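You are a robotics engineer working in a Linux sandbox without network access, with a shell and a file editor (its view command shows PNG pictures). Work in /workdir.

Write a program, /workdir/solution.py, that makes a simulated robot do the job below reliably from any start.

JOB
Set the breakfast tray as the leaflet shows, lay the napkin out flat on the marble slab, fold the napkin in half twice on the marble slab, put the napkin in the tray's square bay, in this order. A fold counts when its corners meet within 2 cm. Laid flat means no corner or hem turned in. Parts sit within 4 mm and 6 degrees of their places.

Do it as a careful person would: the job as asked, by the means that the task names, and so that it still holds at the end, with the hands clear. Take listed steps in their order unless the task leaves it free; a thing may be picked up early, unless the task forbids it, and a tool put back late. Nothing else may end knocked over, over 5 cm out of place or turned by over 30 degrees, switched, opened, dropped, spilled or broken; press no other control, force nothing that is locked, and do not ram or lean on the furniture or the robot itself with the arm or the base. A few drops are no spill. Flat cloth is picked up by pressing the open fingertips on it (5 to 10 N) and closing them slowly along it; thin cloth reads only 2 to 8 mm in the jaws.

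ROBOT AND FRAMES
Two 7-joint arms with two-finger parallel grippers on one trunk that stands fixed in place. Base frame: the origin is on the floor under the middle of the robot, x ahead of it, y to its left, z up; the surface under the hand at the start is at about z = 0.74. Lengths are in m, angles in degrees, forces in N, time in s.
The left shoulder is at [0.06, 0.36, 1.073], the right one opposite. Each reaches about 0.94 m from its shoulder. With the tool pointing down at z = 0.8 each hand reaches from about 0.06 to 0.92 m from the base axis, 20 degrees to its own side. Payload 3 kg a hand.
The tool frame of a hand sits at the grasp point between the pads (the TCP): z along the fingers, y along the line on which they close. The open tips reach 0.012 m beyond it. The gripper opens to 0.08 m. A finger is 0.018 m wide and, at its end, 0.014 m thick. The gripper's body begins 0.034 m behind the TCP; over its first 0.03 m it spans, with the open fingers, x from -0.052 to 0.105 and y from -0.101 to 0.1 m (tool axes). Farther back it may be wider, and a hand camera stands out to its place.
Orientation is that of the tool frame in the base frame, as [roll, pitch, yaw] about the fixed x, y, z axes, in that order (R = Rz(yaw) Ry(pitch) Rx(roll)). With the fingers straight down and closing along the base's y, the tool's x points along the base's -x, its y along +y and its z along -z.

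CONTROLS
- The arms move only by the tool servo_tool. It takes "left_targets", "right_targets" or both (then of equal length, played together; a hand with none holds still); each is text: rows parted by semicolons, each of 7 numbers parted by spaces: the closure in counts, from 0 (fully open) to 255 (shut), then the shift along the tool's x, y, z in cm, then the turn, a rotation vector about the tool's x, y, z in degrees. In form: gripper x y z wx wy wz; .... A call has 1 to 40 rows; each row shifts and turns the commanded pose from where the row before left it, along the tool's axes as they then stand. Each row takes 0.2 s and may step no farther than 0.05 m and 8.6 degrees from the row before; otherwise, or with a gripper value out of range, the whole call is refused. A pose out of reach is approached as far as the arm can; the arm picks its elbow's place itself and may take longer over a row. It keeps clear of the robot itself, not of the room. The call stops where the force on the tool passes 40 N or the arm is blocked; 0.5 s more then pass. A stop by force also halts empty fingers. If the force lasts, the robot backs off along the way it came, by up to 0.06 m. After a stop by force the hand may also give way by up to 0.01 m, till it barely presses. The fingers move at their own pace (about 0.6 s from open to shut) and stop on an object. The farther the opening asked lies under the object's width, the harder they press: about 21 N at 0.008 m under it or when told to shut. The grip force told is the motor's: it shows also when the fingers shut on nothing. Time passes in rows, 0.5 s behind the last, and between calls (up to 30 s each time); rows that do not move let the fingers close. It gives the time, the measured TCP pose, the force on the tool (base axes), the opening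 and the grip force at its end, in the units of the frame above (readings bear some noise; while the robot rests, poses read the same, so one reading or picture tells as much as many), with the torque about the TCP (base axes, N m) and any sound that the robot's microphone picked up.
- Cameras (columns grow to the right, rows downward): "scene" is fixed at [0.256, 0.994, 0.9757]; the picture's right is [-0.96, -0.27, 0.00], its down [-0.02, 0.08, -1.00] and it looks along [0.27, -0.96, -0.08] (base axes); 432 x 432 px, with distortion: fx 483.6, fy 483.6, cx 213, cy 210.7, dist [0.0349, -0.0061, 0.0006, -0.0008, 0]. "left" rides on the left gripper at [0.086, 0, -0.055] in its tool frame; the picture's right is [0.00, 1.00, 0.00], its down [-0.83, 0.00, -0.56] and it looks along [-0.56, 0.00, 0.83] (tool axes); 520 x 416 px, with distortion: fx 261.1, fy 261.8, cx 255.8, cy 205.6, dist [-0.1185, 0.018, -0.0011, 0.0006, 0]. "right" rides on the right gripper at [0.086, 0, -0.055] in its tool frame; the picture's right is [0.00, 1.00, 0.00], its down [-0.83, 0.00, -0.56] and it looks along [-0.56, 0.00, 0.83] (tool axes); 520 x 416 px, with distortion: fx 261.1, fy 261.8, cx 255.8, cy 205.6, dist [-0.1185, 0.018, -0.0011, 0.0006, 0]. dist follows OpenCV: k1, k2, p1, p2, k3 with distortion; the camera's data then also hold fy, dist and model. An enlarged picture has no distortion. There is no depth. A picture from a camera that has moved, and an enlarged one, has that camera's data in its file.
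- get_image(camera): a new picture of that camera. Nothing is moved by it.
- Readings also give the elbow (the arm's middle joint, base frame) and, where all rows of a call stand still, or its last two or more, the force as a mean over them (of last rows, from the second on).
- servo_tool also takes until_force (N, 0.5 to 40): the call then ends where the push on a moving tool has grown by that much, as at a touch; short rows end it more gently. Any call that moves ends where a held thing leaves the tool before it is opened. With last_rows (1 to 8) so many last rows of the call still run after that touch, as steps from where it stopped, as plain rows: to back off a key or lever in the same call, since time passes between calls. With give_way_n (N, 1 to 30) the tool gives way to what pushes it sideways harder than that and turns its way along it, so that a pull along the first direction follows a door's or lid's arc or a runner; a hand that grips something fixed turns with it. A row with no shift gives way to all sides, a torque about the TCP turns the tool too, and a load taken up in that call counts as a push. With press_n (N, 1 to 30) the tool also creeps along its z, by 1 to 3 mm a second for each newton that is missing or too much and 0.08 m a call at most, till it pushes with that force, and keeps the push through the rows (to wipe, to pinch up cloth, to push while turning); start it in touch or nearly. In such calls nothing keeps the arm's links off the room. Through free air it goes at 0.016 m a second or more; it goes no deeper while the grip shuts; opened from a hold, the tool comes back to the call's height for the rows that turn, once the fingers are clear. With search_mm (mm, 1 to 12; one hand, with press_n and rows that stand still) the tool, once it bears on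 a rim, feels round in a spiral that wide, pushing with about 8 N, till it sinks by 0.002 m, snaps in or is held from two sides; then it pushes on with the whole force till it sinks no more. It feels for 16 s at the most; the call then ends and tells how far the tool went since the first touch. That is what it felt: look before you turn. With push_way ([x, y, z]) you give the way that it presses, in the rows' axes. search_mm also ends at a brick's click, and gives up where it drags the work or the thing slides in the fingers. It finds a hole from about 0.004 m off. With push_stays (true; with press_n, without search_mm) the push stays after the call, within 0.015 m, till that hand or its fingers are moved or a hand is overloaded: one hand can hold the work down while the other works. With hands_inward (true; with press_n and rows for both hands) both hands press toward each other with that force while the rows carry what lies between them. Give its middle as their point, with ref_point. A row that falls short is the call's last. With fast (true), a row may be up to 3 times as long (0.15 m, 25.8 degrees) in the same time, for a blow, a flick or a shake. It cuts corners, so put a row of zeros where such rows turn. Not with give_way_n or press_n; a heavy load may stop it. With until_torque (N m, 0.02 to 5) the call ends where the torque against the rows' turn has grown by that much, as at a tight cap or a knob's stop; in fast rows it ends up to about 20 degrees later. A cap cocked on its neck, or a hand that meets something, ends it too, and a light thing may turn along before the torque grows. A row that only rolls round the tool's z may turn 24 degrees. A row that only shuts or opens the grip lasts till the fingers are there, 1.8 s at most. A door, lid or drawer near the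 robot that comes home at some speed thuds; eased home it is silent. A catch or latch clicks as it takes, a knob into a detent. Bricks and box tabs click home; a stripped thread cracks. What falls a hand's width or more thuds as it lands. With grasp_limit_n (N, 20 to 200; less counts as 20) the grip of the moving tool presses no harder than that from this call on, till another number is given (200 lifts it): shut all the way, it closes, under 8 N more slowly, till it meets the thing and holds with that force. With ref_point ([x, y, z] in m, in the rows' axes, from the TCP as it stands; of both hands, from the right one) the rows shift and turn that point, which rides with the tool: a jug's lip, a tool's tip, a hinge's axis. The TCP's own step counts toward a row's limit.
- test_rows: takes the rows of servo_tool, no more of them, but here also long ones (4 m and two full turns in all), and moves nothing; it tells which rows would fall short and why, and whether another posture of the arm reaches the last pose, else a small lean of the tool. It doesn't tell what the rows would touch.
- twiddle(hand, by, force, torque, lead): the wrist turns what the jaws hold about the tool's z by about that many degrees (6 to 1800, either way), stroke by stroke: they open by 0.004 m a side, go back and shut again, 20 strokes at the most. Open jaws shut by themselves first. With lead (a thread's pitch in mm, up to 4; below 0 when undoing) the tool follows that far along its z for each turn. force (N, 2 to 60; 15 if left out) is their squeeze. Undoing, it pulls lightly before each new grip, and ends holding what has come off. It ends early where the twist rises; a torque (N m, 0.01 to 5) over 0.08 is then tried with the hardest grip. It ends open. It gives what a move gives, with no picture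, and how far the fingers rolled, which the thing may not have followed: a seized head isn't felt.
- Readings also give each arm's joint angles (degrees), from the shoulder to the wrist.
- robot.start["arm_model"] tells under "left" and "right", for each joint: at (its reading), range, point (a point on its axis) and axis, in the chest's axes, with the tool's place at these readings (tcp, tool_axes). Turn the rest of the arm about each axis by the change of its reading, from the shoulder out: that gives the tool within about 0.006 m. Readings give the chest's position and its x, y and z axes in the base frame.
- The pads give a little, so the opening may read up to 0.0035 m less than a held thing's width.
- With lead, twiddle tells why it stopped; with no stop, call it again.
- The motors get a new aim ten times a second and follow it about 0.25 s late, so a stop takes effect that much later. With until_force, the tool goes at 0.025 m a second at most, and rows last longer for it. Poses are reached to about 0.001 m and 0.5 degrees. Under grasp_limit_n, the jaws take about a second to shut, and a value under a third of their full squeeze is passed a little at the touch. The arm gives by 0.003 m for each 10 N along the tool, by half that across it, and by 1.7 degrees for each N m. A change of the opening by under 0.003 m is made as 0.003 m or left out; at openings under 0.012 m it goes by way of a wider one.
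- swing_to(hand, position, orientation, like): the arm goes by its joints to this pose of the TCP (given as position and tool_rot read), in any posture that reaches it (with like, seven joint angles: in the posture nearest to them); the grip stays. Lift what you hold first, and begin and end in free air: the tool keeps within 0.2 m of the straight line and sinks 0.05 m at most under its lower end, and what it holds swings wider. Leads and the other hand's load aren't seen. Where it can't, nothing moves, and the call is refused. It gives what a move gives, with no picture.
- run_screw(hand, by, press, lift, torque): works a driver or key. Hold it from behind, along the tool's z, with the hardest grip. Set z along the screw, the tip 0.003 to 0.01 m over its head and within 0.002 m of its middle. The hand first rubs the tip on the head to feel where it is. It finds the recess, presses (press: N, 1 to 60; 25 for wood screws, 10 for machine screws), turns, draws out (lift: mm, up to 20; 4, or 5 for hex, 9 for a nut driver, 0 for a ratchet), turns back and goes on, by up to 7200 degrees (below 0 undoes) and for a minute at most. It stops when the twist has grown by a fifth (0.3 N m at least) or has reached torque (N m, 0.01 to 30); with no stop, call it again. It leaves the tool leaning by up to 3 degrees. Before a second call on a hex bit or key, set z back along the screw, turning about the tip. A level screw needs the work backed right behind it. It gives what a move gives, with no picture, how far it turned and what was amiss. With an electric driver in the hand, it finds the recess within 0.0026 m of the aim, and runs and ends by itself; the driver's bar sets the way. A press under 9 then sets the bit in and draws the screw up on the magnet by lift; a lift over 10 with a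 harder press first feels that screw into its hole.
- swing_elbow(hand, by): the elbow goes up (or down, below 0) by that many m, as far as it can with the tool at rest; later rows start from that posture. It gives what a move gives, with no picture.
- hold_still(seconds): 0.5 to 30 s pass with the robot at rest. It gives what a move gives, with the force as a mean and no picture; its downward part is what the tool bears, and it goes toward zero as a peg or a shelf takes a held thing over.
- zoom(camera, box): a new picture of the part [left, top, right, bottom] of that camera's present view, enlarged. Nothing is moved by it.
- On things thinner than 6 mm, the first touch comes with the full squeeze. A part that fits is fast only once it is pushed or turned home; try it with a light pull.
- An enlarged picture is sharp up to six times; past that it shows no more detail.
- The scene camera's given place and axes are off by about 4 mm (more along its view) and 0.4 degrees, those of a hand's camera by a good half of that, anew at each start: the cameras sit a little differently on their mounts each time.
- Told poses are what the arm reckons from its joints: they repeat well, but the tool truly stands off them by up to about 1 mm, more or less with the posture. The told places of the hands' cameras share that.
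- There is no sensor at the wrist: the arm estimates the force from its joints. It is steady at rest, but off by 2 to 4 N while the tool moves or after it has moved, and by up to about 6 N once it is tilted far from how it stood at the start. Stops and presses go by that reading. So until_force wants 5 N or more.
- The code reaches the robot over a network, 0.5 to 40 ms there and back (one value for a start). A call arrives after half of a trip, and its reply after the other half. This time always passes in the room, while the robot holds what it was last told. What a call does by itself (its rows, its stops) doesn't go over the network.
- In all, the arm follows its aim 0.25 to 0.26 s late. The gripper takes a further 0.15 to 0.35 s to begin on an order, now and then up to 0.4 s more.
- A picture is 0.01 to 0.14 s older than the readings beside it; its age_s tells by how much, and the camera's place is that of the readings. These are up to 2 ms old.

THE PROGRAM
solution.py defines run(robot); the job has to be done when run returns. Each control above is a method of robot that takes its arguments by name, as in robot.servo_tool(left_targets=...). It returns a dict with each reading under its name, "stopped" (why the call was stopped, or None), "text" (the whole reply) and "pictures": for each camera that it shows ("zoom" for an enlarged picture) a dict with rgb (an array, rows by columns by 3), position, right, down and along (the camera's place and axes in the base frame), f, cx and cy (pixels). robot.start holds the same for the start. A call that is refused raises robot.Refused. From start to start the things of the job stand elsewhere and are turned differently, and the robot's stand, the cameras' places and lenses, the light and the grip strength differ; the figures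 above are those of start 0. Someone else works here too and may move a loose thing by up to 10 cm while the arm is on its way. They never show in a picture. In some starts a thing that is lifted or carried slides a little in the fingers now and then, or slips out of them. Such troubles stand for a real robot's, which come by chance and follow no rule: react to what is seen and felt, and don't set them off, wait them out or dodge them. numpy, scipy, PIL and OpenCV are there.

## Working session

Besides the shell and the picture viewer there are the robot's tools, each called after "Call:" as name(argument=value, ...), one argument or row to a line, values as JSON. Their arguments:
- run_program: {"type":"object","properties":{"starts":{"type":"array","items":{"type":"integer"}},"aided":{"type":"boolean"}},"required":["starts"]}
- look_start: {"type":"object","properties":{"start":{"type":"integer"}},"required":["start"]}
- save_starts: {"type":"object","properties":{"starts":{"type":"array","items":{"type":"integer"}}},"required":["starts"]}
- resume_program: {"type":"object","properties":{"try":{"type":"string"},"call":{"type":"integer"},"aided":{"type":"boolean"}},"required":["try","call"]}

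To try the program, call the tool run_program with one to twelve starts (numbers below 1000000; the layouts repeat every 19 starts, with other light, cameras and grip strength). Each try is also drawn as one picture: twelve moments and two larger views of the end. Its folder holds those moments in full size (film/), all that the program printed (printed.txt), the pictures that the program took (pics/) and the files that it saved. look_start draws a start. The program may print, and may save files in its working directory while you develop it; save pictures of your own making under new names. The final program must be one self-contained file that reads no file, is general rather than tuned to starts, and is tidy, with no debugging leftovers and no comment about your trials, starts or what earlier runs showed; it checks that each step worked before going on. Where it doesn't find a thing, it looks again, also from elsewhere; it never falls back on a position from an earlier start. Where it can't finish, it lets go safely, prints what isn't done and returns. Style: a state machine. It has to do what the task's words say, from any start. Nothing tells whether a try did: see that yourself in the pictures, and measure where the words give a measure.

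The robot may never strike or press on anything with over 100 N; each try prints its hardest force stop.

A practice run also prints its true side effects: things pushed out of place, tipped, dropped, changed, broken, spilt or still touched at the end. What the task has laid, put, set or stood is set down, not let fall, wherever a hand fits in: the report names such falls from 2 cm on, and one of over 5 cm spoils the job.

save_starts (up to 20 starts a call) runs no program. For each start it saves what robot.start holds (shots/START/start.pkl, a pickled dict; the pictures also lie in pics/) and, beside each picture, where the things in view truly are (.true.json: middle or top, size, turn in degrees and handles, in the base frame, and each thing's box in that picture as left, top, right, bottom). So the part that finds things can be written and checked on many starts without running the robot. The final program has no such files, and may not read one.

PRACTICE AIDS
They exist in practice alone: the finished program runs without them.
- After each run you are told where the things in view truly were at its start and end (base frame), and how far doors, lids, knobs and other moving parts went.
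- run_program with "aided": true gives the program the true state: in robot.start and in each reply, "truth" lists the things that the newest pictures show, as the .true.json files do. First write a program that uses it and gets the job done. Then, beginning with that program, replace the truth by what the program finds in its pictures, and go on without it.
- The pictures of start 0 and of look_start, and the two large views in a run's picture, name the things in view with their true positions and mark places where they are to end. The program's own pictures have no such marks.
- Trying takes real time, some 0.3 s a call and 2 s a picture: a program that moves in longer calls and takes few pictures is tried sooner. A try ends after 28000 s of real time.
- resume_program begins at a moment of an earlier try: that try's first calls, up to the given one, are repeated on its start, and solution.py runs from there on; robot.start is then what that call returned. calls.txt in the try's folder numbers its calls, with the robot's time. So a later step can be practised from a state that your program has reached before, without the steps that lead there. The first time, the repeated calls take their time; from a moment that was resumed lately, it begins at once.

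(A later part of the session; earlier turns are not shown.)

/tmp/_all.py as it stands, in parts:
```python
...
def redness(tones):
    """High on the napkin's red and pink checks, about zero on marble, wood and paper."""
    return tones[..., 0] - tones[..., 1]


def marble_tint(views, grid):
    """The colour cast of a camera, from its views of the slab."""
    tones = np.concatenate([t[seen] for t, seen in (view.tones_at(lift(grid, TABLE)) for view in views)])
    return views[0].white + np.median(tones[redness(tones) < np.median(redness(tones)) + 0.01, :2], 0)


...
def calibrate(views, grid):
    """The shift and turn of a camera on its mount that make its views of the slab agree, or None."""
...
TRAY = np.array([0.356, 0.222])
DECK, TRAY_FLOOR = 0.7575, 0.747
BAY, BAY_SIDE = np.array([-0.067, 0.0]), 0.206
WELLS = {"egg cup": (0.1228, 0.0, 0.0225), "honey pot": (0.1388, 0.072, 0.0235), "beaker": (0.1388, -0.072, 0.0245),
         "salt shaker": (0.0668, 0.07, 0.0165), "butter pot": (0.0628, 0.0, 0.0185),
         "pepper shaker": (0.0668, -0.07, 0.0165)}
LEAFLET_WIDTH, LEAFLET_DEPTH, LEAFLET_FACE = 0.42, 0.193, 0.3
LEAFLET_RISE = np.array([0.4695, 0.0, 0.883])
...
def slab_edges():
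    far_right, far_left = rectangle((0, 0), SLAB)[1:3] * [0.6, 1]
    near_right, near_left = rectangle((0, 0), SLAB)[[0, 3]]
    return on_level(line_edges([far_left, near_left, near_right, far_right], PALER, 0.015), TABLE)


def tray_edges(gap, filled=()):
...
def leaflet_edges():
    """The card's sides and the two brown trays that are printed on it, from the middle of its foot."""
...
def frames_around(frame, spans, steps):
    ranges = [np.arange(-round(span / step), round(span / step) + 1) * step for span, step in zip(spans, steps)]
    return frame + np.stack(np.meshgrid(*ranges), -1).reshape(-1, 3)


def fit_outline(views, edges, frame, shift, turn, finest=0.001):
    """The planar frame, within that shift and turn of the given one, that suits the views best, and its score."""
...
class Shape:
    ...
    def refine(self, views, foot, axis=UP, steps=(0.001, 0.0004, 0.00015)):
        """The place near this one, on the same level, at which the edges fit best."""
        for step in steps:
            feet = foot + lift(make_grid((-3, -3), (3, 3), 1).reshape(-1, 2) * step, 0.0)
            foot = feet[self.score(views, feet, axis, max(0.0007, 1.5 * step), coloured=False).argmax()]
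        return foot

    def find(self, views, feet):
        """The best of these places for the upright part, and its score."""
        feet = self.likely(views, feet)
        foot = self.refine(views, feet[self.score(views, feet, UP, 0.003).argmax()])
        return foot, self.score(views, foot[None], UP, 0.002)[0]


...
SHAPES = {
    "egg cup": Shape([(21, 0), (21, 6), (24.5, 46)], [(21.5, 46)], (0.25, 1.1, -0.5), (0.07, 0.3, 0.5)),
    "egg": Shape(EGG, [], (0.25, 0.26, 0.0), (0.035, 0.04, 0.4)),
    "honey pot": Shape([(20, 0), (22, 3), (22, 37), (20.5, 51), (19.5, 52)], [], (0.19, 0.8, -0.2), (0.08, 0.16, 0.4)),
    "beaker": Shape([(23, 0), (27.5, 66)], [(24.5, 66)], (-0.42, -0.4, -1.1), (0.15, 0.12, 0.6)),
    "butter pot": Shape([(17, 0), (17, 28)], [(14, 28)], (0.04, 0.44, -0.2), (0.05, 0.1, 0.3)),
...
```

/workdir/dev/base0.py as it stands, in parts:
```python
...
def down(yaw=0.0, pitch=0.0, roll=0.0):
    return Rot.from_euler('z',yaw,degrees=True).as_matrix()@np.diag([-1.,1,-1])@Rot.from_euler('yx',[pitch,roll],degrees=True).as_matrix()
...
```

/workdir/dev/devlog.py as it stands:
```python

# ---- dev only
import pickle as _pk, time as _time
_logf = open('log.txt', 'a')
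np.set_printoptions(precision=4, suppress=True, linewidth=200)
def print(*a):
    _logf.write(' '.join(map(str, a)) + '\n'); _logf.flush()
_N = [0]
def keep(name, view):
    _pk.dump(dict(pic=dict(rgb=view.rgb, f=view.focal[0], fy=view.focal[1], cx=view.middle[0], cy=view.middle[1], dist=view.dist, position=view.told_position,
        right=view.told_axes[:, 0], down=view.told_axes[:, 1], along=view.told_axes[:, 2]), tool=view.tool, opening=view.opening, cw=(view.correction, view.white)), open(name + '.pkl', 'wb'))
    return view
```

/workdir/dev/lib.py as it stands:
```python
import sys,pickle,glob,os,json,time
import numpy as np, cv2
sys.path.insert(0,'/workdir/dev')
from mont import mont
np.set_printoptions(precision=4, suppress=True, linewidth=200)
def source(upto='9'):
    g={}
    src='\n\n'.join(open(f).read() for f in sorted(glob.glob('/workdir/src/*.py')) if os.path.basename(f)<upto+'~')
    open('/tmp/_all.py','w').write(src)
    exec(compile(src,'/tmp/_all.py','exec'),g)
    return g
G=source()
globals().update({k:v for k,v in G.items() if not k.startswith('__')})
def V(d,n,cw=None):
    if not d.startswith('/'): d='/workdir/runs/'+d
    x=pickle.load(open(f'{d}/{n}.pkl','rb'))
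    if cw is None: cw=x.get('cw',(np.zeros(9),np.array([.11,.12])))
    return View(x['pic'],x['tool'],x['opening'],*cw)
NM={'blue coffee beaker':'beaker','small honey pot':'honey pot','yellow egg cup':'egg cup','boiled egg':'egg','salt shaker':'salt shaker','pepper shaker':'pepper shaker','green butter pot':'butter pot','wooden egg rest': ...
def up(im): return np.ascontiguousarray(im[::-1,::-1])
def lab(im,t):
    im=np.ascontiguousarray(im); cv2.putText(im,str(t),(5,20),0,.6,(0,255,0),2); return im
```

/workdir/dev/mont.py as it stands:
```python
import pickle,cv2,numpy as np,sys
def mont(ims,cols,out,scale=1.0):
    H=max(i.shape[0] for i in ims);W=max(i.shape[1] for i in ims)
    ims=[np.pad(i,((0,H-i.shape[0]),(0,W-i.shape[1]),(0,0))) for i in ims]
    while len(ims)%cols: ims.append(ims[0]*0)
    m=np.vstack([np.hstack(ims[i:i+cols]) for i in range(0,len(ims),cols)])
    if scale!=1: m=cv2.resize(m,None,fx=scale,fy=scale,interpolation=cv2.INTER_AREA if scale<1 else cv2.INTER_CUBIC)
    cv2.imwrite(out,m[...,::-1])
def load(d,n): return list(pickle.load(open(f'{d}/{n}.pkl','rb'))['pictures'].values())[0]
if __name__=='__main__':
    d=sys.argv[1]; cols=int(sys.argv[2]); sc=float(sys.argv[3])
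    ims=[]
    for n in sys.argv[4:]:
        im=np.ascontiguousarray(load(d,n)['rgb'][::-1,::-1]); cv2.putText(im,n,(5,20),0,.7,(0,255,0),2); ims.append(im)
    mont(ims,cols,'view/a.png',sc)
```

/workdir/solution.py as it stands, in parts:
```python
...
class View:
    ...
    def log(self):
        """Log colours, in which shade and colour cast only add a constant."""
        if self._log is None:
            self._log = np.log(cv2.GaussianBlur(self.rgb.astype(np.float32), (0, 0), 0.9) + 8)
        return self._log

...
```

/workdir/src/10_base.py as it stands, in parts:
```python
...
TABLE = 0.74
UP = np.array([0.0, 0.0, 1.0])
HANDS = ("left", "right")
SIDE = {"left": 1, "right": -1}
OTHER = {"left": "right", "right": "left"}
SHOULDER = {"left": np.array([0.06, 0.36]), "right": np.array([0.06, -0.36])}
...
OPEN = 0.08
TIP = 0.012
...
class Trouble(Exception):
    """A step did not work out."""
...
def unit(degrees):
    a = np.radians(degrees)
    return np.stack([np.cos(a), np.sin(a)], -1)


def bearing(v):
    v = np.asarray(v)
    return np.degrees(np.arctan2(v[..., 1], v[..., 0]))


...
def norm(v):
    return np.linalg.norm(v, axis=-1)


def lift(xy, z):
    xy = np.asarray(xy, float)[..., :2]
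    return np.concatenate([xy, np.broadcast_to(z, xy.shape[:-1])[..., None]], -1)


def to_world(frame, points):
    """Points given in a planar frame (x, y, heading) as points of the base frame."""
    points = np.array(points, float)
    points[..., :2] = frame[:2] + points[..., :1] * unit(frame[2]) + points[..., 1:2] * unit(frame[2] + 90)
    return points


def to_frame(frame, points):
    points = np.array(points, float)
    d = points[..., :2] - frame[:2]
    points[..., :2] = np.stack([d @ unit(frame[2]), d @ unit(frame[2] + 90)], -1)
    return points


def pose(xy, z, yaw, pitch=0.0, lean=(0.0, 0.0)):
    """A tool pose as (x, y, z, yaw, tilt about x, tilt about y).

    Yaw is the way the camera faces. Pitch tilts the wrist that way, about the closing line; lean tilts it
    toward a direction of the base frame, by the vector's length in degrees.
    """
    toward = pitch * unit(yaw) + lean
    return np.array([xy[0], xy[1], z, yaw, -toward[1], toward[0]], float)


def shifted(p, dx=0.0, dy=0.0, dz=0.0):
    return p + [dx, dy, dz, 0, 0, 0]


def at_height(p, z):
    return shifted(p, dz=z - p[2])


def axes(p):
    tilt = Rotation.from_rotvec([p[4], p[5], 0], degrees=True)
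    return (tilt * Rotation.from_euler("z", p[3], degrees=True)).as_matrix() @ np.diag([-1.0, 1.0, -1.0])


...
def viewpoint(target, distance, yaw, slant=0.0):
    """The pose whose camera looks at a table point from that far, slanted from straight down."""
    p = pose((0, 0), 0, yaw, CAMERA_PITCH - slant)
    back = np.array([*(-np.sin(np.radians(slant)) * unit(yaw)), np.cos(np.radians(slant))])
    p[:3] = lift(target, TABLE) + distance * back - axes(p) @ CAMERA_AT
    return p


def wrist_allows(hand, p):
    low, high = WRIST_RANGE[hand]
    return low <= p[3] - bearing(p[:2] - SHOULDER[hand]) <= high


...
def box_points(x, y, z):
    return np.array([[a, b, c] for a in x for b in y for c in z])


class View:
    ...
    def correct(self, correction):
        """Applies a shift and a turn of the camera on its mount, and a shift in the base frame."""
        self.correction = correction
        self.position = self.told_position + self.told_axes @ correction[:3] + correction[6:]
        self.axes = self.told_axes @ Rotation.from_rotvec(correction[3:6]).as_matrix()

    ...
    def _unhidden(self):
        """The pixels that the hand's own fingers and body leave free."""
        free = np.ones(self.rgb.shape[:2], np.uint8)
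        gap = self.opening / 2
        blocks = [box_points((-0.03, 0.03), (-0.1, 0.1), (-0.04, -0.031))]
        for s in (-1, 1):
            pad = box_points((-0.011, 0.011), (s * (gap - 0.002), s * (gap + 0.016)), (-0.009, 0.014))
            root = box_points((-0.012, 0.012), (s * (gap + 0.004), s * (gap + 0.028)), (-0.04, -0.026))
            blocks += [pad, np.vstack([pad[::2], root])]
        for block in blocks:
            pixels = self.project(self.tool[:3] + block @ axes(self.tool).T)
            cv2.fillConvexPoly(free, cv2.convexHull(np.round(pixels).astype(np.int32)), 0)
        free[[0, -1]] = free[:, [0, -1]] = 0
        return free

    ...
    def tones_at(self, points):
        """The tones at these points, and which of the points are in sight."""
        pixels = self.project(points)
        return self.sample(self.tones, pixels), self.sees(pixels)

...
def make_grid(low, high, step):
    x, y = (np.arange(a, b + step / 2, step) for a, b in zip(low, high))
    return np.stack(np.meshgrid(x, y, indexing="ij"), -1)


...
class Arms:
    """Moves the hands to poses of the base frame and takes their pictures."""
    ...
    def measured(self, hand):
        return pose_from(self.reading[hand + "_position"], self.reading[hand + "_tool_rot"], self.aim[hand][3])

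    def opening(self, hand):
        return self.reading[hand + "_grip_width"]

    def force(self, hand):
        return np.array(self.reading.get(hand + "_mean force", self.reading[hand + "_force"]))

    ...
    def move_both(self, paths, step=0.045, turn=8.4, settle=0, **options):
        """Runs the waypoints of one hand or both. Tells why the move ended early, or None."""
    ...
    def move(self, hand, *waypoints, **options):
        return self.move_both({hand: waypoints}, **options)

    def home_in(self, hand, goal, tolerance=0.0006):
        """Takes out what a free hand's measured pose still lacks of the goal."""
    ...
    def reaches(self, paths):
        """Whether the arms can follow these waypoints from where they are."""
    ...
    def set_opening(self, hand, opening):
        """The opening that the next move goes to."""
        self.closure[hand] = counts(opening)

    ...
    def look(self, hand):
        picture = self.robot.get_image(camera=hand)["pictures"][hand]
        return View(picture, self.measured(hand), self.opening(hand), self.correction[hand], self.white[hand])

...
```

View /workdir/view/a.png

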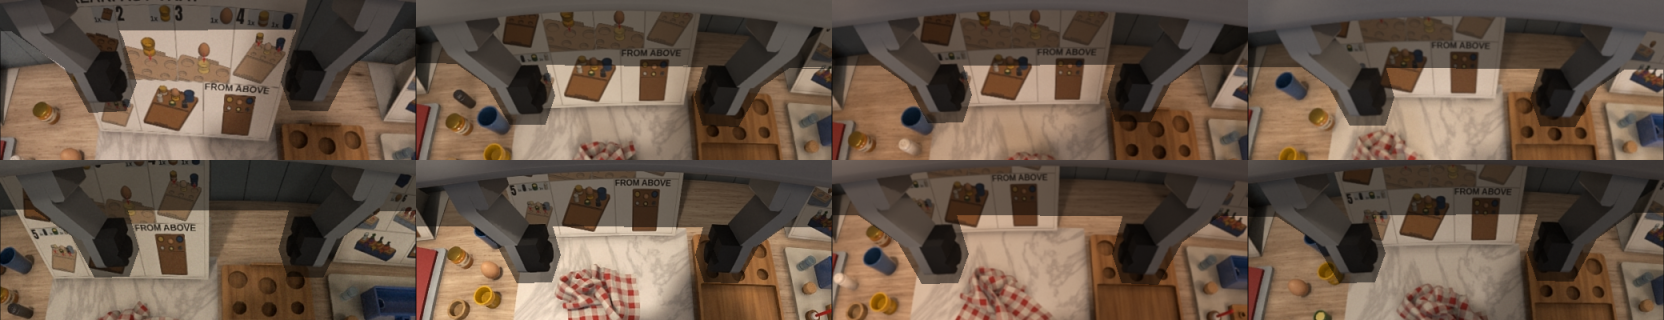

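```bash
cd /workdir; python3 - <<'E'
s=open('/workdir/src/10_base.py').read().replace("blocks = [box_points((-0.03, 0.03), (-0.1, 0.1), (-0.04, -0.031))]","blocks = [box_points((-0.03, 0.022), (y, y + 0.04), (-0.04, -0.032)) for y in np.arange(-0.1, 0.09, 0.04)]")
s=s.replace('''def pose(xy, z''','''def turned(v, about, degrees):
    return Rotation.from_rotvec(np.multiply(about, degrees), degrees=True).apply(v)


def pose(xy, z''')
open('/workdir/src/10_base.py','w').write(s)
E
cat > src/40_room.py <<'E'
# ---------------------------------------------------------------- the room and the way through it

def box_skin(x, y, z, gap=0.011):
    ticks = [np.linspace(*side, int(abs(side[1] - side[0]) / gap) + 2) for side in (x, y, z)]
    points = np.stack(np.meshgrid(*ticks, indexing="ij"), -1)
    inner = np.zeros(points.shape[:3], bool)
    inner[1:-1, 1:-1, 1:-1] = True
    return points[~inner]


PALM = np.concatenate([box_skin((-0.033, 0.033), (-0.102, 0.102), (-0.1, -0.034)),
                       box_skin((-0.053, 0.107), (-0.035, 0.035), (-0.1, -0.034)),
                       box_skin((-0.06, 0.06), (-0.06, 0.06), (-0.26, -0.1), 0.02)])


def hand_points(opening):
    """The skin of a hand in its tool frame."""
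    finger = np.concatenate([box_skin((-0.009, 0.009), (0, 0.015), (-0.01, TIP), 0.008),
                             box_skin((-0.011, 0.011), (0, 0.022), (-0.023, -0.01), 0.008),
                             box_skin((-0.012, 0.012), (0, 0.028), (-0.034, -0.023), 0.008)]) + [0, opening / 2, 0]
    return np.concatenate([PALM, finger, finger * [1, -1, 1]])


def arm_stretch(hand, p):
    """How far the wrist is from the shoulder at this pose."""
    return norm(p[:3] - 0.21 * axes(p)[:, 2] - lift(SHOULDER[hand], 1.073))


class Room:
    """Where the things stand, and the heights that a hand has to stay above."""

    CELL = 0.0025
    LOW, HIGH = np.array([0.1, -0.9]), np.array([1.15, 0.9])
    MARGINS = (0.003, 0.006, 0.01, 0.015, 0.022)

    def __init__(self):
        self.slab = self.tray = self.leaflet = None
        self.parts = {}
        self.napkin, self.napkin_height = np.zeros((0, 2)), 0.055
        self.grid = make_grid(self.LOW, self.HIGH, self.CELL)
        self.relief = {}

    def on_slab(self, x=0.0, y=0.0):
        return to_world(self.slab, [x, y])

    def cells(self, points):
        index = np.round((points[..., :2] - self.LOW) / self.CELL).astype(int)
        return tuple(np.clip(index[..., i], 0, self.grid.shape[i] - 1) for i in (0, 1))

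    def under_leaflet(self, points, margin=0.0):
        x, y = np.moveaxis(to_frame(self.leaflet, points[..., :2]), -1, 0)
        return (x > -margin) & (x < LEAFLET_DEPTH + margin) & (np.abs(y) < LEAFLET_WIDTH / 2 + margin)

    def chart(self, without=()):
        """Draws the heights anew, leaving out the named things."""
        top = np.full(self.grid.shape[:2], TABLE, np.float32)

        def raise_to(where, z):
            np.maximum(top, np.where(where, z, 0), out=top)

        x, y = np.moveaxis(to_frame(self.slab, self.grid), -1, 0)
        beside = (y > 0.475) | (y < -0.49)
        raise_to(beside & (x > -0.2), TABLE + 0.075)
        raise_to(beside & (x > 0.1), np.minimum(TABLE + (x - 0.1) * 1.88, 1.01))
        raise_to(x > 0.42, 1.3)
        x, y = np.moveaxis(to_frame(self.leaflet, self.grid), -1, 0)
        raise_to(self.under_leaflet(self.grid), TABLE + np.minimum(x / LEAFLET_RISE[0], LEAFLET_FACE) * LEAFLET_RISE[2])
        x, y = np.abs(np.moveaxis(to_frame(self.tray, self.grid), -1, 0))
        on_tray = (x < TRAY[0] / 2) & (y < TRAY[1] / 2)
        in_bay = np.abs(to_frame(self.tray, self.grid) - BAY).max(-1) < BAY_SIDE / 2
        raise_to(on_tray, np.where(in_bay, TRAY_FLOOR, DECK))
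        raise_to(on_tray & (x > TRAY[0] / 2 - 0.01) & (y < 0.042), 0.773)
        if "napkin" not in without:
            cloth = np.zeros(top.shape, np.uint8)
            cloth[self.cells(self.napkin)] = 1
            raise_to(cv2.dilate(cloth, np.ones((3, 3))) > 0, TABLE + self.napkin_height)
        for name, (foot, axis) in self.parts.items():
            if name not in without:
                shape = SHAPES[name]
                along = np.linspace(0, shape.height, 12)
                for h, r in zip(along, np.interp(along, shape.profile[:, 1], shape.profile[:, 0])):
                    centre = foot + axis * h
                    raise_to(norm(self.grid - centre[:2]) < r + 0.001, centre[2] + r * norm(axis[:2]))
        for margin in self.MARGINS:
            size = 2 * round(margin / self.CELL) + 1
            self.relief[margin] = cv2.dilate(top, cv2.getStructuringElement(cv2.MORPH_ELLIPSE, (size, size)))

    def headroom(self, p, skin, margin):
        """How far a hand's skin at this pose is above whatever lies within that margin of it."""
        points = p[:3] + skin @ axes(p).T
        return np.min(points[:, 2] - self.relief[margin][self.cells(points)])

    def clearance(self, p, skin):
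        """The widest of the margins that the hand keeps at this pose."""
        return next((m for m in self.MARGINS[::-1] if self.headroom(p, skin, m) > min(m, 0.006)), 0.0)

    def routes(self, start, goal, skin, floor, step):
        """Ways from one pose to another that skim over everything, the lowest and shortest first."""
        middle = (start + goal) / 2
        vias = [[]] + [[np.append(self.on_slab(x, y), middle[2:])] for x in (-0.17, -0.08, 0.0, 0.08)
                       for y in to_frame(self.slab, middle[:2])[1] + np.array([-0.1, 0.0, 0.1])]
        vias += [[np.append(middle[:2], start[2:])], [np.append(middle[:2], goal[2:])]]
        found = []
        for via in vias:
            track = [start]
            for a, b in zip([start, *via], [*via, goal]):
                n = int(max(norm((b - a)[:2]) / step, norm((b - a)[3:]) / 7)) + 1
                track += list(np.linspace(a, b, n + 1)[1:])
            track = np.array(track)
            need = np.array([p[2] - self.headroom(p, skin, 0.022) + 0.011 for p in track])
            need = ndimage.maximum_filter1d(np.maximum(need, floor), 3)
            run = np.append(0, np.cumsum(norm(np.diff(track[:, :2], axis=0)) + 1e-4))
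            need[[0, -1]] = np.maximum(need[[0, -1]], [start[2], goal[2]])
            track[:, 2] = np.max(need - 0.8 * np.abs(run - run[:, None]), 1)
            if floor > TABLE + 0.11:
                track[:, 2] = np.maximum(track[:, 2], np.linspace(start[2], goal[2], len(track)))
            cost = np.sum(track[:, 2] - floor + 0.012)
            found.append((cost, [track[0], *track, track[-1], goal] if track[0, 2] > start[2] + 0.004 else [*track[1:], goal]))
        return [path for _, path in sorted(found, key=lambda item: item[0])]


class Cell:
    """The arms in the room: moves that keep clear of things, and looks at them."""

    CRUISE = TABLE + 0.13

    def __init__(self, robot):
        self.arms, self.room = Arms(robot), Room()

    @staticmethod
    def parking(hand):
        return pose((0.36, 0.56 * SIDE[hand]), 1.05, 0)

    def travel(self, hand, goal, skin=None, floor=CRUISE, step=0.04):
        """Takes a hand to the goal over everything charted. False where the arm has no way there."""
        arms = self.arms
        if not wrist_allows(hand, goal):
            return False
        if skin is None:
            skin = hand_points(max(arms.opening(hand), OPEN * (1 - arms.closure[hand] / 255)))
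        for path in self.room.routes(arms.aim[hand], goal, skin, floor, step)[:4]:
            if arms.reaches({hand: path[:-1:max(3, len(path) // 10)] + [goal]}):
                stopped = arms.move(hand, *path, settle=2)
                if stopped:
                    raise Trouble(f"the {hand} hand was stopped on its way ({stopped})")
                return True
        return False

    def park(self, hand):
        if norm((self.arms.aim[hand] - self.parking(hand))[:3]) > 0.02 and not self.travel(hand, self.parking(hand)):
            self.arms.move(hand, at_height(self.arms.aim[hand], 1.05), self.parking(hand))

    def view(self, hand, target, distance, yaw, slant):
        """A picture of the target from about that direction, or None where the arm cannot get there."""
        self.park(OTHER[hand])
        self.arms.set_opening(hand, OPEN)
        for nearer, flatter, turn in ((1, 0, 0), (1, 12, 0), (0.85, 20, 0), (0.85, 12, 25), (0.85, 12, -25)):
            p = viewpoint(target, distance * nearer, yaw + turn, slant + flatter)
            if self.room.clearance(p, hand_points(OPEN)) > 0.02 and self.travel(hand, p):
                return self.arms.look(hand)
        return None

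    def views(self, hand, *spots):
        """Pictures of slab places, each given as x, y, distance, yaw and slant."""
        views = [self.view(hand, self.room.on_slab(x, y), *way) for x, y, *way in spots]
        return [view for view in views if view]
E
cat > src/50_tray.py <<'E'
# ---------------------------------------------------------------- setting the tray

ORDER = ("egg cup", "egg", "honey pot", "beaker", "butter pot", "salt shaker", "pepper shaker")
GRIP_HEIGHT = {"egg cup": 0.04, "egg": 0.032, "honey pot": 0.039, "beaker": 0.052, "butter pot": 0.027,
               "salt shaker": 0.044, "pepper shaker": 0.044}
CUP_FLOOR = 0.028
ON_REST = 0.005
FOUND = 0.2


class TraySetter:
    """Finds the parts, hands them across the slab where need be and seats them in the tray."""

    SURVEYS = (("left", (-0.08, 0.32, 0.36, 0, 26), (0.16, 0.33, 0.36, 0, 30), (0.0, 0.33, 0.38, 65, 28)),
               ("left", (0.2, 0.33, 0.26, 25, 35), (0.0, 0.33, 0.28, -70, 30), (-0.14, 0.3, 0.26, -110, 30),
                (-0.04, 0.05, 0.36, -30, 28)),
               ("right", (-0.04, 0.0, 0.38, 20, 28), (0.0, -0.3, 0.34, 0, 28), (0.08, -0.2, 0.3, 50, 30)))

    def __init__(self, cell):
        self.cell, self.arms, self.room = cell, cell.arms, cell.room
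        self.seated = []

    def seat_of(self, name):
        if name == "egg":
            return self.room.parts["egg cup"][0] + UP * CUP_FLOOR
        return lift(to_world(self.room.tray, WELLS[name][:2]), TRAY_FLOOR)

    # looking

    def places(self, name, around=None, within=0.0):
        """The places at which the part may stand, all over the table or near a point."""
        room = self.room
        if around is None:
            spots = to_world(room.slab, make_grid((-0.22, -0.24), (0.38, 0.5), 0.003)).reshape(-1, 2)
        else:
            spots = make_grid(around[:2] - within, around[:2] + within, 0.003).reshape(-1, 2)
        spots = spots[~room.under_leaflet(spots)]
        for other, (foot, _) in room.parts.items():
            if other != name and {name, other} != {"egg", "egg rest"}:
                spots = spots[norm(spots - foot[:2]) > SHAPES[other].radius + SHAPES[name].radius - 0.008]
        on_tray = np.all(np.abs(to_frame(room.tray, spots)) < TRAY / 2, -1)
        feet = lift(spots, np.where(on_tray, TRAY_FLOOR, TABLE))
        if name == "egg" and "egg rest" in room.parts:
            feet[norm(spots - room.parts["egg rest"][0][:2]) < 0.01, 2] = TABLE + ON_REST
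        return feet

    def survey(self):
        """Finds every part that is not yet seated, looking on from elsewhere while one is missing."""
        room, views = self.room, []
        wanted = [name for name in ("beaker", "egg cup", "butter pot", "honey pot", "egg rest", "egg", "pepper shaker",
                                    "salt shaker") if name not in self.seated]
        for hand, *spots in self.SURVEYS:
            room.chart()
            views += self.cell.views(hand, *spots)
            for name in wanted:
                room.parts.pop(name, None)
            for name in wanted:
                foot, score = SHAPES[name].find(views, self.places(name))
                print("  survey", name, foot, round(score, 2))  #dev
                if score > (0.13 if name == "egg rest" else FOUND):
                    room.parts[name] = (foot, UP)
            if all(name in room.parts for name in ORDER):
                return

    def fit_tray(self, view):
        edges = tray_edges(0.004, self.seated)
        frame, score = fit_outline([view], edges, self.room.tray, 0.009, 2, 0.0002)
        print("  tray", frame, round(score, 2))  #dev
        if score < 0.45:
            raise Trouble("the tray is not where it was")
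        self.room.tray = frame

    def in_hand(self, hand, name, view, foot, axis):
        """The foot and axis of the held part, found anew from what they were, all in the tool frame."""
        shape, tool = SHAPES[name], view.tool
        best = np.zeros(3)
        for step in (0.002, 0.001, 0.0005, 0.0002):
            trials = frames_around(best, 3 * np.array([step, step, 1500 * step]), (step, step, 1500 * step))
            pivots = Rotation.from_rotvec(np.outer(trials[:, 2], [0, 1, 0]), degrees=True)
            feet = pivots.apply(foot) + np.outer(trials[:, 0], [1, 0, 0]) + np.outer(trials[:, 1], [0, 0, 1])
            ups = pivots.apply(axis)
            scores = shape.score([view], tool[:3] + feet @ axes(tool).T, ups @ axes(tool).T, max(step, 0.0005), False)
            pick = np.argmax(scores - 1.5 * norm(trials[:, :2]) - 0.001 * np.abs(trials[:, 2]))
            best = trials[pick]
        print("  in hand", name, best * [1000, 1000, 1], round(scores[pick], 2))  #dev
        return feet[pick], ups[pick]

    # planning

    def stances(self, hand, name, foot, pitch, opening):
        """The poses in which the hand can hold the part at that place, with their worth, the best first."""
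        skin, found = hand_points(opening), []
        for yaw in range(-210, 211, 15):
            p = pose(foot, foot[2] + GRIP_HEIGHT[name], yaw, pitch)
            stretch = arm_stretch(hand, p)
            clearance = self.room.clearance(p, skin) if wrist_allows(hand, p) and 0.27 < stretch < 0.8 else 0
            if clearance:
                twist = abs(yaw - bearing(p[:2] - SHOULDER[hand]) + 20 * SIDE[hand])
                found.append((np.log(clearance / 0.022) - twist / 300 - abs(pitch) / 40 - 15 * max(stretch - 0.72, 0), p))
        return sorted(found, key=lambda item: -item[0])

    def plan(self, hand, name, targets, least=-9.0):
        """A pose to take the part in and a pose to set it down in at one of the targets, or None."""
        foot, width = self.room.parts[name][0], 2 * SHAPES[name].radius
        self.room.chart(without=[name, "egg cup", "egg rest"] if name == "egg" else [name])
        options = []
        for pitch in (0, 12, 24, -12):
            takes = self.stances(hand, name, foot, pitch, width + 0.018)[:3]
            for rank, target in enumerate(targets if takes else ()):
                for put_worth, put in self.stances(hand, name, target, pitch, width + 0.01)[:3]:
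                    options += [(worth + put_worth - 0.1 * rank - abs(put[3] - take[3]) / 600, take, put, target)
                                for worth, take in takes]
        for worth, take, put, target in sorted(options, key=lambda item: -item[0])[:12]:
            path = [shifted(take, dz=0.1), take, shifted(take, dz=0.05), shifted(put, dz=0.05), put]
            if worth > least and self.arms.reaches({hand: path}):
                print("  plan", hand, name, round(worth, 2), take, put)  #dev
                return hand, take, put, target
        return None

    def relay_spots(self, name):
        """Free places that both hands reach, those nearest to the part's way first."""
        room = self.room
        room.chart(without=[name])
        spots = to_world(room.slab, make_grid((-0.17, -0.18), (0.12, 0.34), 0.02)).reshape(-1, 2)
        free = ndimage.distance_transform_edt(room.relief[0.003] <= TABLE + 0.001)[room.cells(spots)] * room.CELL
        spread = np.maximum(*(norm(spots - SHOULDER[hand]) for hand in HANDS))
        cost = 12 * np.maximum(0.075 - free, 0) + 6 * np.maximum(spread - 0.68, 0)
        cost += 0.5 * (norm(spots - room.parts[name][0][:2]) + norm(spots - self.seat_of(name)[:2]))
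        chosen = []
        for i in np.argsort(cost):
            if free[i] > SHAPES[name].radius + 0.015 and all(norm(spots[i] - c[:2]) > 0.05 for c in chosen):
                chosen.append(lift(spots[i], TABLE))
        return chosen[:4]

    # handling

    def holds(self, hand, name):
        return -0.013 < self.arms.opening(hand) - 2 * SHAPES[name].radius < 0.004

    def take(self, hand, name, take):
        """Grips the part where a close look shows it. Gives its foot and axis in the tool frame."""
        arms, shape = self.arms, SHAPES[name]
        foot = self.room.parts[name][0]
        arms.set_opening(hand, 2 * shape.radius + 0.018)
        hover = at_height(take, foot[2] + shape.height + 0.04)
        if not self.cell.travel(hand, hover):
            raise Trouble(f"the {hand} hand has no way to the {name}")
        view = arms.look(hand)
        keep(f"hover{next(COUNT)}_{name}", view)  #dev
        seen, score = shape.find([view], self.places(name, foot, 0.012))
        print("  hover", name, seen, (seen - foot) * 1000, round(score, 2))  #dev
        if score < 0.12 or norm(seen - foot) > 0.008:
            raise Trouble(f"the {name} is not where it was")
        take = shifted(take, *(seen - foot))
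        if arms.move(hand, at_height(take, hover[2]), take, step=0.006, settle=1, until_force=8):
            raise Trouble(f"the fingers met something on their way down to the {name}")
        arms.home_in(hand, take)
        view = arms.look(hand)
        keep(f"down{next(COUNT)}_{name}", view)  #dev
        score = shape.score([view], shape.refine([view], seen)[None], UP, 0.002)[0]
        print("  down", name, (shape.refine([view], seen) - seen) * 1000, round(score, 2))  #dev
        arms.grip(hand, 2 * shape.radius - 0.014, grasp_limit_n=20 if name == "egg" else 200)
        print("  grip", arms.opening(hand), arms.reading[hand + "_gripper_force"])  #dev
        if not self.holds(hand, name):
            raise Trouble(f"the fingers did not close on the {name}")
        del self.room.parts[name]
        tool = arms.measured(hand)
        return (seen - tool[:3]) @ axes(tool) * [1, 0, 1], UP @ axes(tool)

    def carry(self, hand, name, grip, goal):
        """Carries the part low over the table, so that it could not fall far."""
        shape, (foot, axis) = SHAPES[name], grip
        body = foot + shape.skin[::4] @ np.array([np.cross([0, 1, 0], axis), [0, 1, 0], axis])
        skin = np.concatenate([hand_points(2 * shape.radius), body, [foot]])
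        self.room.chart()
        if not self.cell.travel(hand, goal, skin, TABLE + GRIP_HEIGHT[name] + 0.011, 0.025):
            raise Trouble(f"the {hand} hand has no way on with the {name}")
        if not self.holds(hand, name):
            raise Trouble(f"the {name} slipped out")

    @staticmethod
    def upright_at(put, grip, target):
        """The pose, near the planned one, that has the held part upright on the target."""
        foot, axis = grip
        p = pose(put, 0, put[3], np.degrees(np.arctan2(axis[0], -axis[2])))
        return shifted(p, *(target - p[:3] - axes(p) @ foot))

    def let_go(self, hand, name):
        arms = self.arms
        arms.grip(hand, 2 * SHAPES[name].radius + 0.01)
        rise = SHAPES[name].height - GRIP_HEIGHT[name] + 0.04
        arms.move(hand, shifted(arms.aim[hand], dz=rise), step=0.015, settle=2)

    def lower(self, hand, goal):
        """Sets the held part down. Tells how far above the goal it came to rest."""
        arms = self.arms
        near = shifted(goal, dz=min(0.013, arms.aim[hand][2] - goal[2]))
        if not arms.move(hand, near, step=0.005, until_force=6):
            arms.move(hand, shifted(goal, dz=-0.002), step=0.002, until_force=5)
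        print("  lower", (arms.measured(hand) - goal) * [1000, 1000, 1000, 1, 1, 1], arms.force(hand), arms.reading["stopped"])  #dev
        return arms.measured(hand)[2] - goal[2]

    def put_on_table(self, hand, name, grip, put, target):
        self.carry(hand, name, grip, self.upright_at(put, grip, target + 0.012 * UP))
        view = self.arms.look(hand)
        keep(f"held{next(COUNT)}_{name}", view)  #dev
        grip = self.in_hand(hand, name, view, *grip)
        self.lower(hand, self.upright_at(put, grip, target))
        self.let_go(hand, name)
        self.room.parts[name] = (target, UP)

    def put_in_seat(self, name, grip, put):
        """Lines the part up over its seat by eye and lowers it in, trying round about where it meets the rim."""
        arms, hand = self.arms, "right"
        above = UP * (0.026 if name == "egg" else 0.018)
        self.carry(hand, name, grip, self.upright_at(put, grip, self.seat_of(name) + above))
        for offset in [np.zeros(2), np.zeros(2), *(0.0017 * unit(np.array([0, 180, 60, 240, 120, 300])))]:
            view = arms.look(hand)
            keep(f"seat{next(COUNT)}_{name}", view)  #dev
            if not self.holds(hand, name):
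                raise Trouble(f"the {name} slipped out")
            self.fit_tray(view)
            grip = self.in_hand(hand, name, view, *grip)
            goal = self.upright_at(put, grip, self.seat_of(name) + lift(offset, 0))
            arms.home_in(hand, shifted(goal, *above), 0.0003)
            if self.lower(hand, goal) < 0.005:
                self.let_go(hand, name)
                return
            arms.move(hand, shifted(goal, *above), step=0.01, settle=2)
        raise Trouble(f"the {name} does not go into its seat")

    def confirm(self, name, view):
        """Whether the view shows the part upright in its seat."""
        seat = self.seat_of(name)
        foot = SHAPES[name].refine([view], seat)
        score = SHAPES[name].score([view], foot[None], UP, 0.0015)[0]
        print("  confirm", name, (foot - seat) * 1000, round(score, 2))  #dev
        self.room.parts[name] = (foot, UP)
        return norm(foot - seat) < 0.003 and score > 0.1

    def set_part(self, name):
        if name not in self.room.parts:
            raise Trouble(f"the {name} is nowhere to be seen")
        plan = self.plan("right", name, [self.seat_of(name)], least=-2.5)
        if not plan:
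            relay = self.plan("left", name, self.relay_spots(name))
            if relay:
                _, take, put, spot = relay
                self.cell.park("right")
                self.room.chart()
                self.put_on_table("left", name, self.take("left", name, take), put, spot)
            plan = self.plan("right", name, [self.seat_of(name)])
        if not plan:
            raise Trouble(f"no hand can get at the {name}")
        self.room.chart()
        self.cell.park("left")
        self.put_in_seat(name, self.take("right", name, plan[1]), plan[2])
        view = self.arms.look("right")
        keep(f"done{next(COUNT)}_{name}", view)  #dev
        if not self.confirm(name, view):
            raise Trouble(f"the {name} is not seated")
        self.seated.append(name)
E
cat > src/90_job.py <<'E'
# ---------------------------------------------------------------- the job

class Job:
    def __init__(self, robot):
        self.cell = Cell(robot)
        self.arms, self.room = self.cell.arms, self.cell.room
        self.setter = TraySetter(self.cell)

    def find_slab(self):
        arms, room = self.arms, self.room
        arms.move_both({hand: [at_height(arms.aim[hand], 1.08), Cell.parking(hand)] for hand in HANDS})
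        arms.move("right", viewpoint((0.56, -0.1), 0.5, 0, 16), settle=2)
        views = [arms.look("right")]
        room.slab, score = fit_outline(views, slab_edges(), np.array([0.57, 0.0, 0.0]), 0.2, 6)
        room.tray, tray_score = fit_outline(views, tray_edges(0.015), np.append(room.on_slab(0, -0.35), 0), 0.12, 30)
        arms.move("right", viewpoint(room.on_slab(0.02, 0), 0.45, 10, 30), settle=2)
        views.append(arms.look("right"))
        room.leaflet, leaflet_score = fit_outline(views, leaflet_edges(), np.append(room.on_slab(0.16, 0), 0), 0.14, 15)
        print("slab", room.slab, score, room.tray, tray_score, room.leaflet, leaflet_score)  #dev
        room.chart()
        grid = to_world(room.slab * [1, 1, 0], make_grid((-0.2, -0.22), (0.12, 0.22), 0.001))
        for hand in ("right", "left"):
            s = -SIDE[hand]
            vs = self.cell.views(hand, (-0.05, 0, 0.4, 20 * s, 8), (-0.05, 0, 0.3, 100 * s, 25), (-0.08, 0, 0.36, 170 * s, 10),
                                 (-0.02, 0, 0.27, 60 * s, 15))
            arms.correction[hand] = calibrate(vs, grid)
            arms.white[hand] = marble_tint(vs, grid[::4, ::4])
            print("calib", hand, len(vs), arms.correction[hand], arms.white[hand])  #dev
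            if hand == "right":
                for v in views:
                    v.correct(arms.correction[hand])
                room.slab = fit_outline(views, slab_edges(), room.slab, 0.012, 1)[0]
                room.tray = fit_outline(views, tray_edges(0.008), room.tray, 0.012, 2)[0]
                room.leaflet = fit_outline(views, leaflet_edges(), room.leaflet, 0.012, 2)[0]
                g = to_world(room.slab, make_grid((-0.24, -0.26), (0.2, 0.26), 0.002))
                tones, seen = vs[0].tones_at(lift(g, TABLE))
                red = (redness(tones) > 0.15) & seen & ~room.under_leaflet(g)
                red = cv2.morphologyEx(red.astype(np.uint8), cv2.MORPH_CLOSE, cv2.getStructuringElement(cv2.MORPH_ELLIPSE, (17, 17)))
                labels, n = ndimage.label(red)
                room.napkin = g[ndimage.binary_fill_holes(labels == 1 + np.argmax(np.bincount(labels.ravel())[1:]))]
                room.chart()


def run(robot):
    job = Job(robot)
    job.find_slab()
    job.setter.survey()
    for name in ORDER:
        for attempt in range(3):
            print(name, job.arms.reading["clock"])  #dev
            try:
                job.setter.set_part(name)
                break
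            except Trouble as trouble:
                print("TROUBLE", trouble)
                for hand in HANDS:
                    if job.arms.reading[hand + "_gripper_force"] > 3 and job.arms.opening(hand) > 0.02 and name not in job.room.parts:
                        if job.setter.holds(hand, name):
                            return
                job.setter.survey()
    job.room.chart()
    job.cell.park("right")
    print("END", job.arms.reading["clock"])
E
cat >> dev/devlog.py <<'E'
import itertools as _it
COUNT = _it.count(100)
_run = run
def run(robot):
    import traceback
    try:
        _run(robot)
    except Exception:
        print('CRASH', traceback.format_exc())
E
cat > dev/build.py <<'E'
import glob,sys,re
parts=[open(f).read().rstrip()+'\n' for f in sorted(glob.glob('/workdir/src/*.py'))]
src='\n\n'.join(parts)
if 'final' in sys.argv:
    src=''.join(l for l in src.splitlines(True) if not l.rstrip().endswith('#dev'))
else:
    for extra in sys.argv[1:]: src+='\n\n'+open(extra).read()
    src+='\n\n'+open('/workdir/dev/devlog.py').read()
compile(src,'solution.py','exec')
open('/workdir/solution.py','w').write(src)
print(len(src.splitlines()),'lines')
E
python3 dev/build.py; python3 - <<'E'
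import sys; sys.path.insert(0,'/workdir/dev')
from lib import *
r=Room(); r.slab=np.array([.55,0,0.]); r.tray=np.array([.543,-.346,0]); r.leaflet=np.array([.7,0,0.])
for i,n in enumerate(SHAPES): r.parts[n]=(np.array([.4+.06*i,.3,.74]),UP)
t=time.time(); r.chart(); print(time.time()-t)
t=time.time(); R=r.routes(pose((.5,.35),.79,0),pose((.67,-.35),.8,90),hand_points(.05),.79,.025); print(time.time()-t,len(hand_points(.05))); print(np.array(R[0])[::3])
E
```

```text
1120 lines
0.740476131439209
0.04788374900817871 1812
[[ 0.5     0.35    0.815   0.     -0.      0.    ]
 [ 0.5053  0.3026  0.815   4.7368  0.      0.    ]
 [ 0.5132  0.2316  0.815  11.8421  0.      0.    ]
 [ 0.5211  0.1605  0.79   18.9474  0.      0.    ]
 [ 0.5289  0.0895  0.79   26.0526  0.      0.    ]
 [ 0.5368  0.0184  0.79   33.1579  0.      0.    ]
 [ 0.5447 -0.0526  0.79   40.2632  0.      0.    ]
 [ 0.56   -0.1208  0.79   48.75    0.      0.    ]
 [ 0.59   -0.1833  0.79   60.      0.      0.    ]
 [ 0.62   -0.2458  0.79   71.25    0.      0.    ]
 [ 0.65   -0.3083  0.796  82.5     0.      0.    ]
 [ 0.67   -0.35    0.8    90.     -0.      0.    ]]
```

```bash
cd /workdir; python3 - <<'E'
s=open('/workdir/src/40_room.py').read()
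s=s.replace('''                    raise_to(norm(self.grid - centre[:2]) < r + 0.001, centre[2] + r * norm(axis[:2]))
''','''                    patch = tuple(slice(max(i - 13, 0), i + 14) for i in self.cells(centre))
                    disc = norm(self.grid[patch] - centre[:2]) < r + 0.001
                    top[patch] = np.maximum(top[patch], disc * (centre[2] + r * norm(axis[:2])))
''')
open('/workdir/src/40_room.py','w').write(s)
E
python3 dev/build.py
```

```text
1122 lines
```

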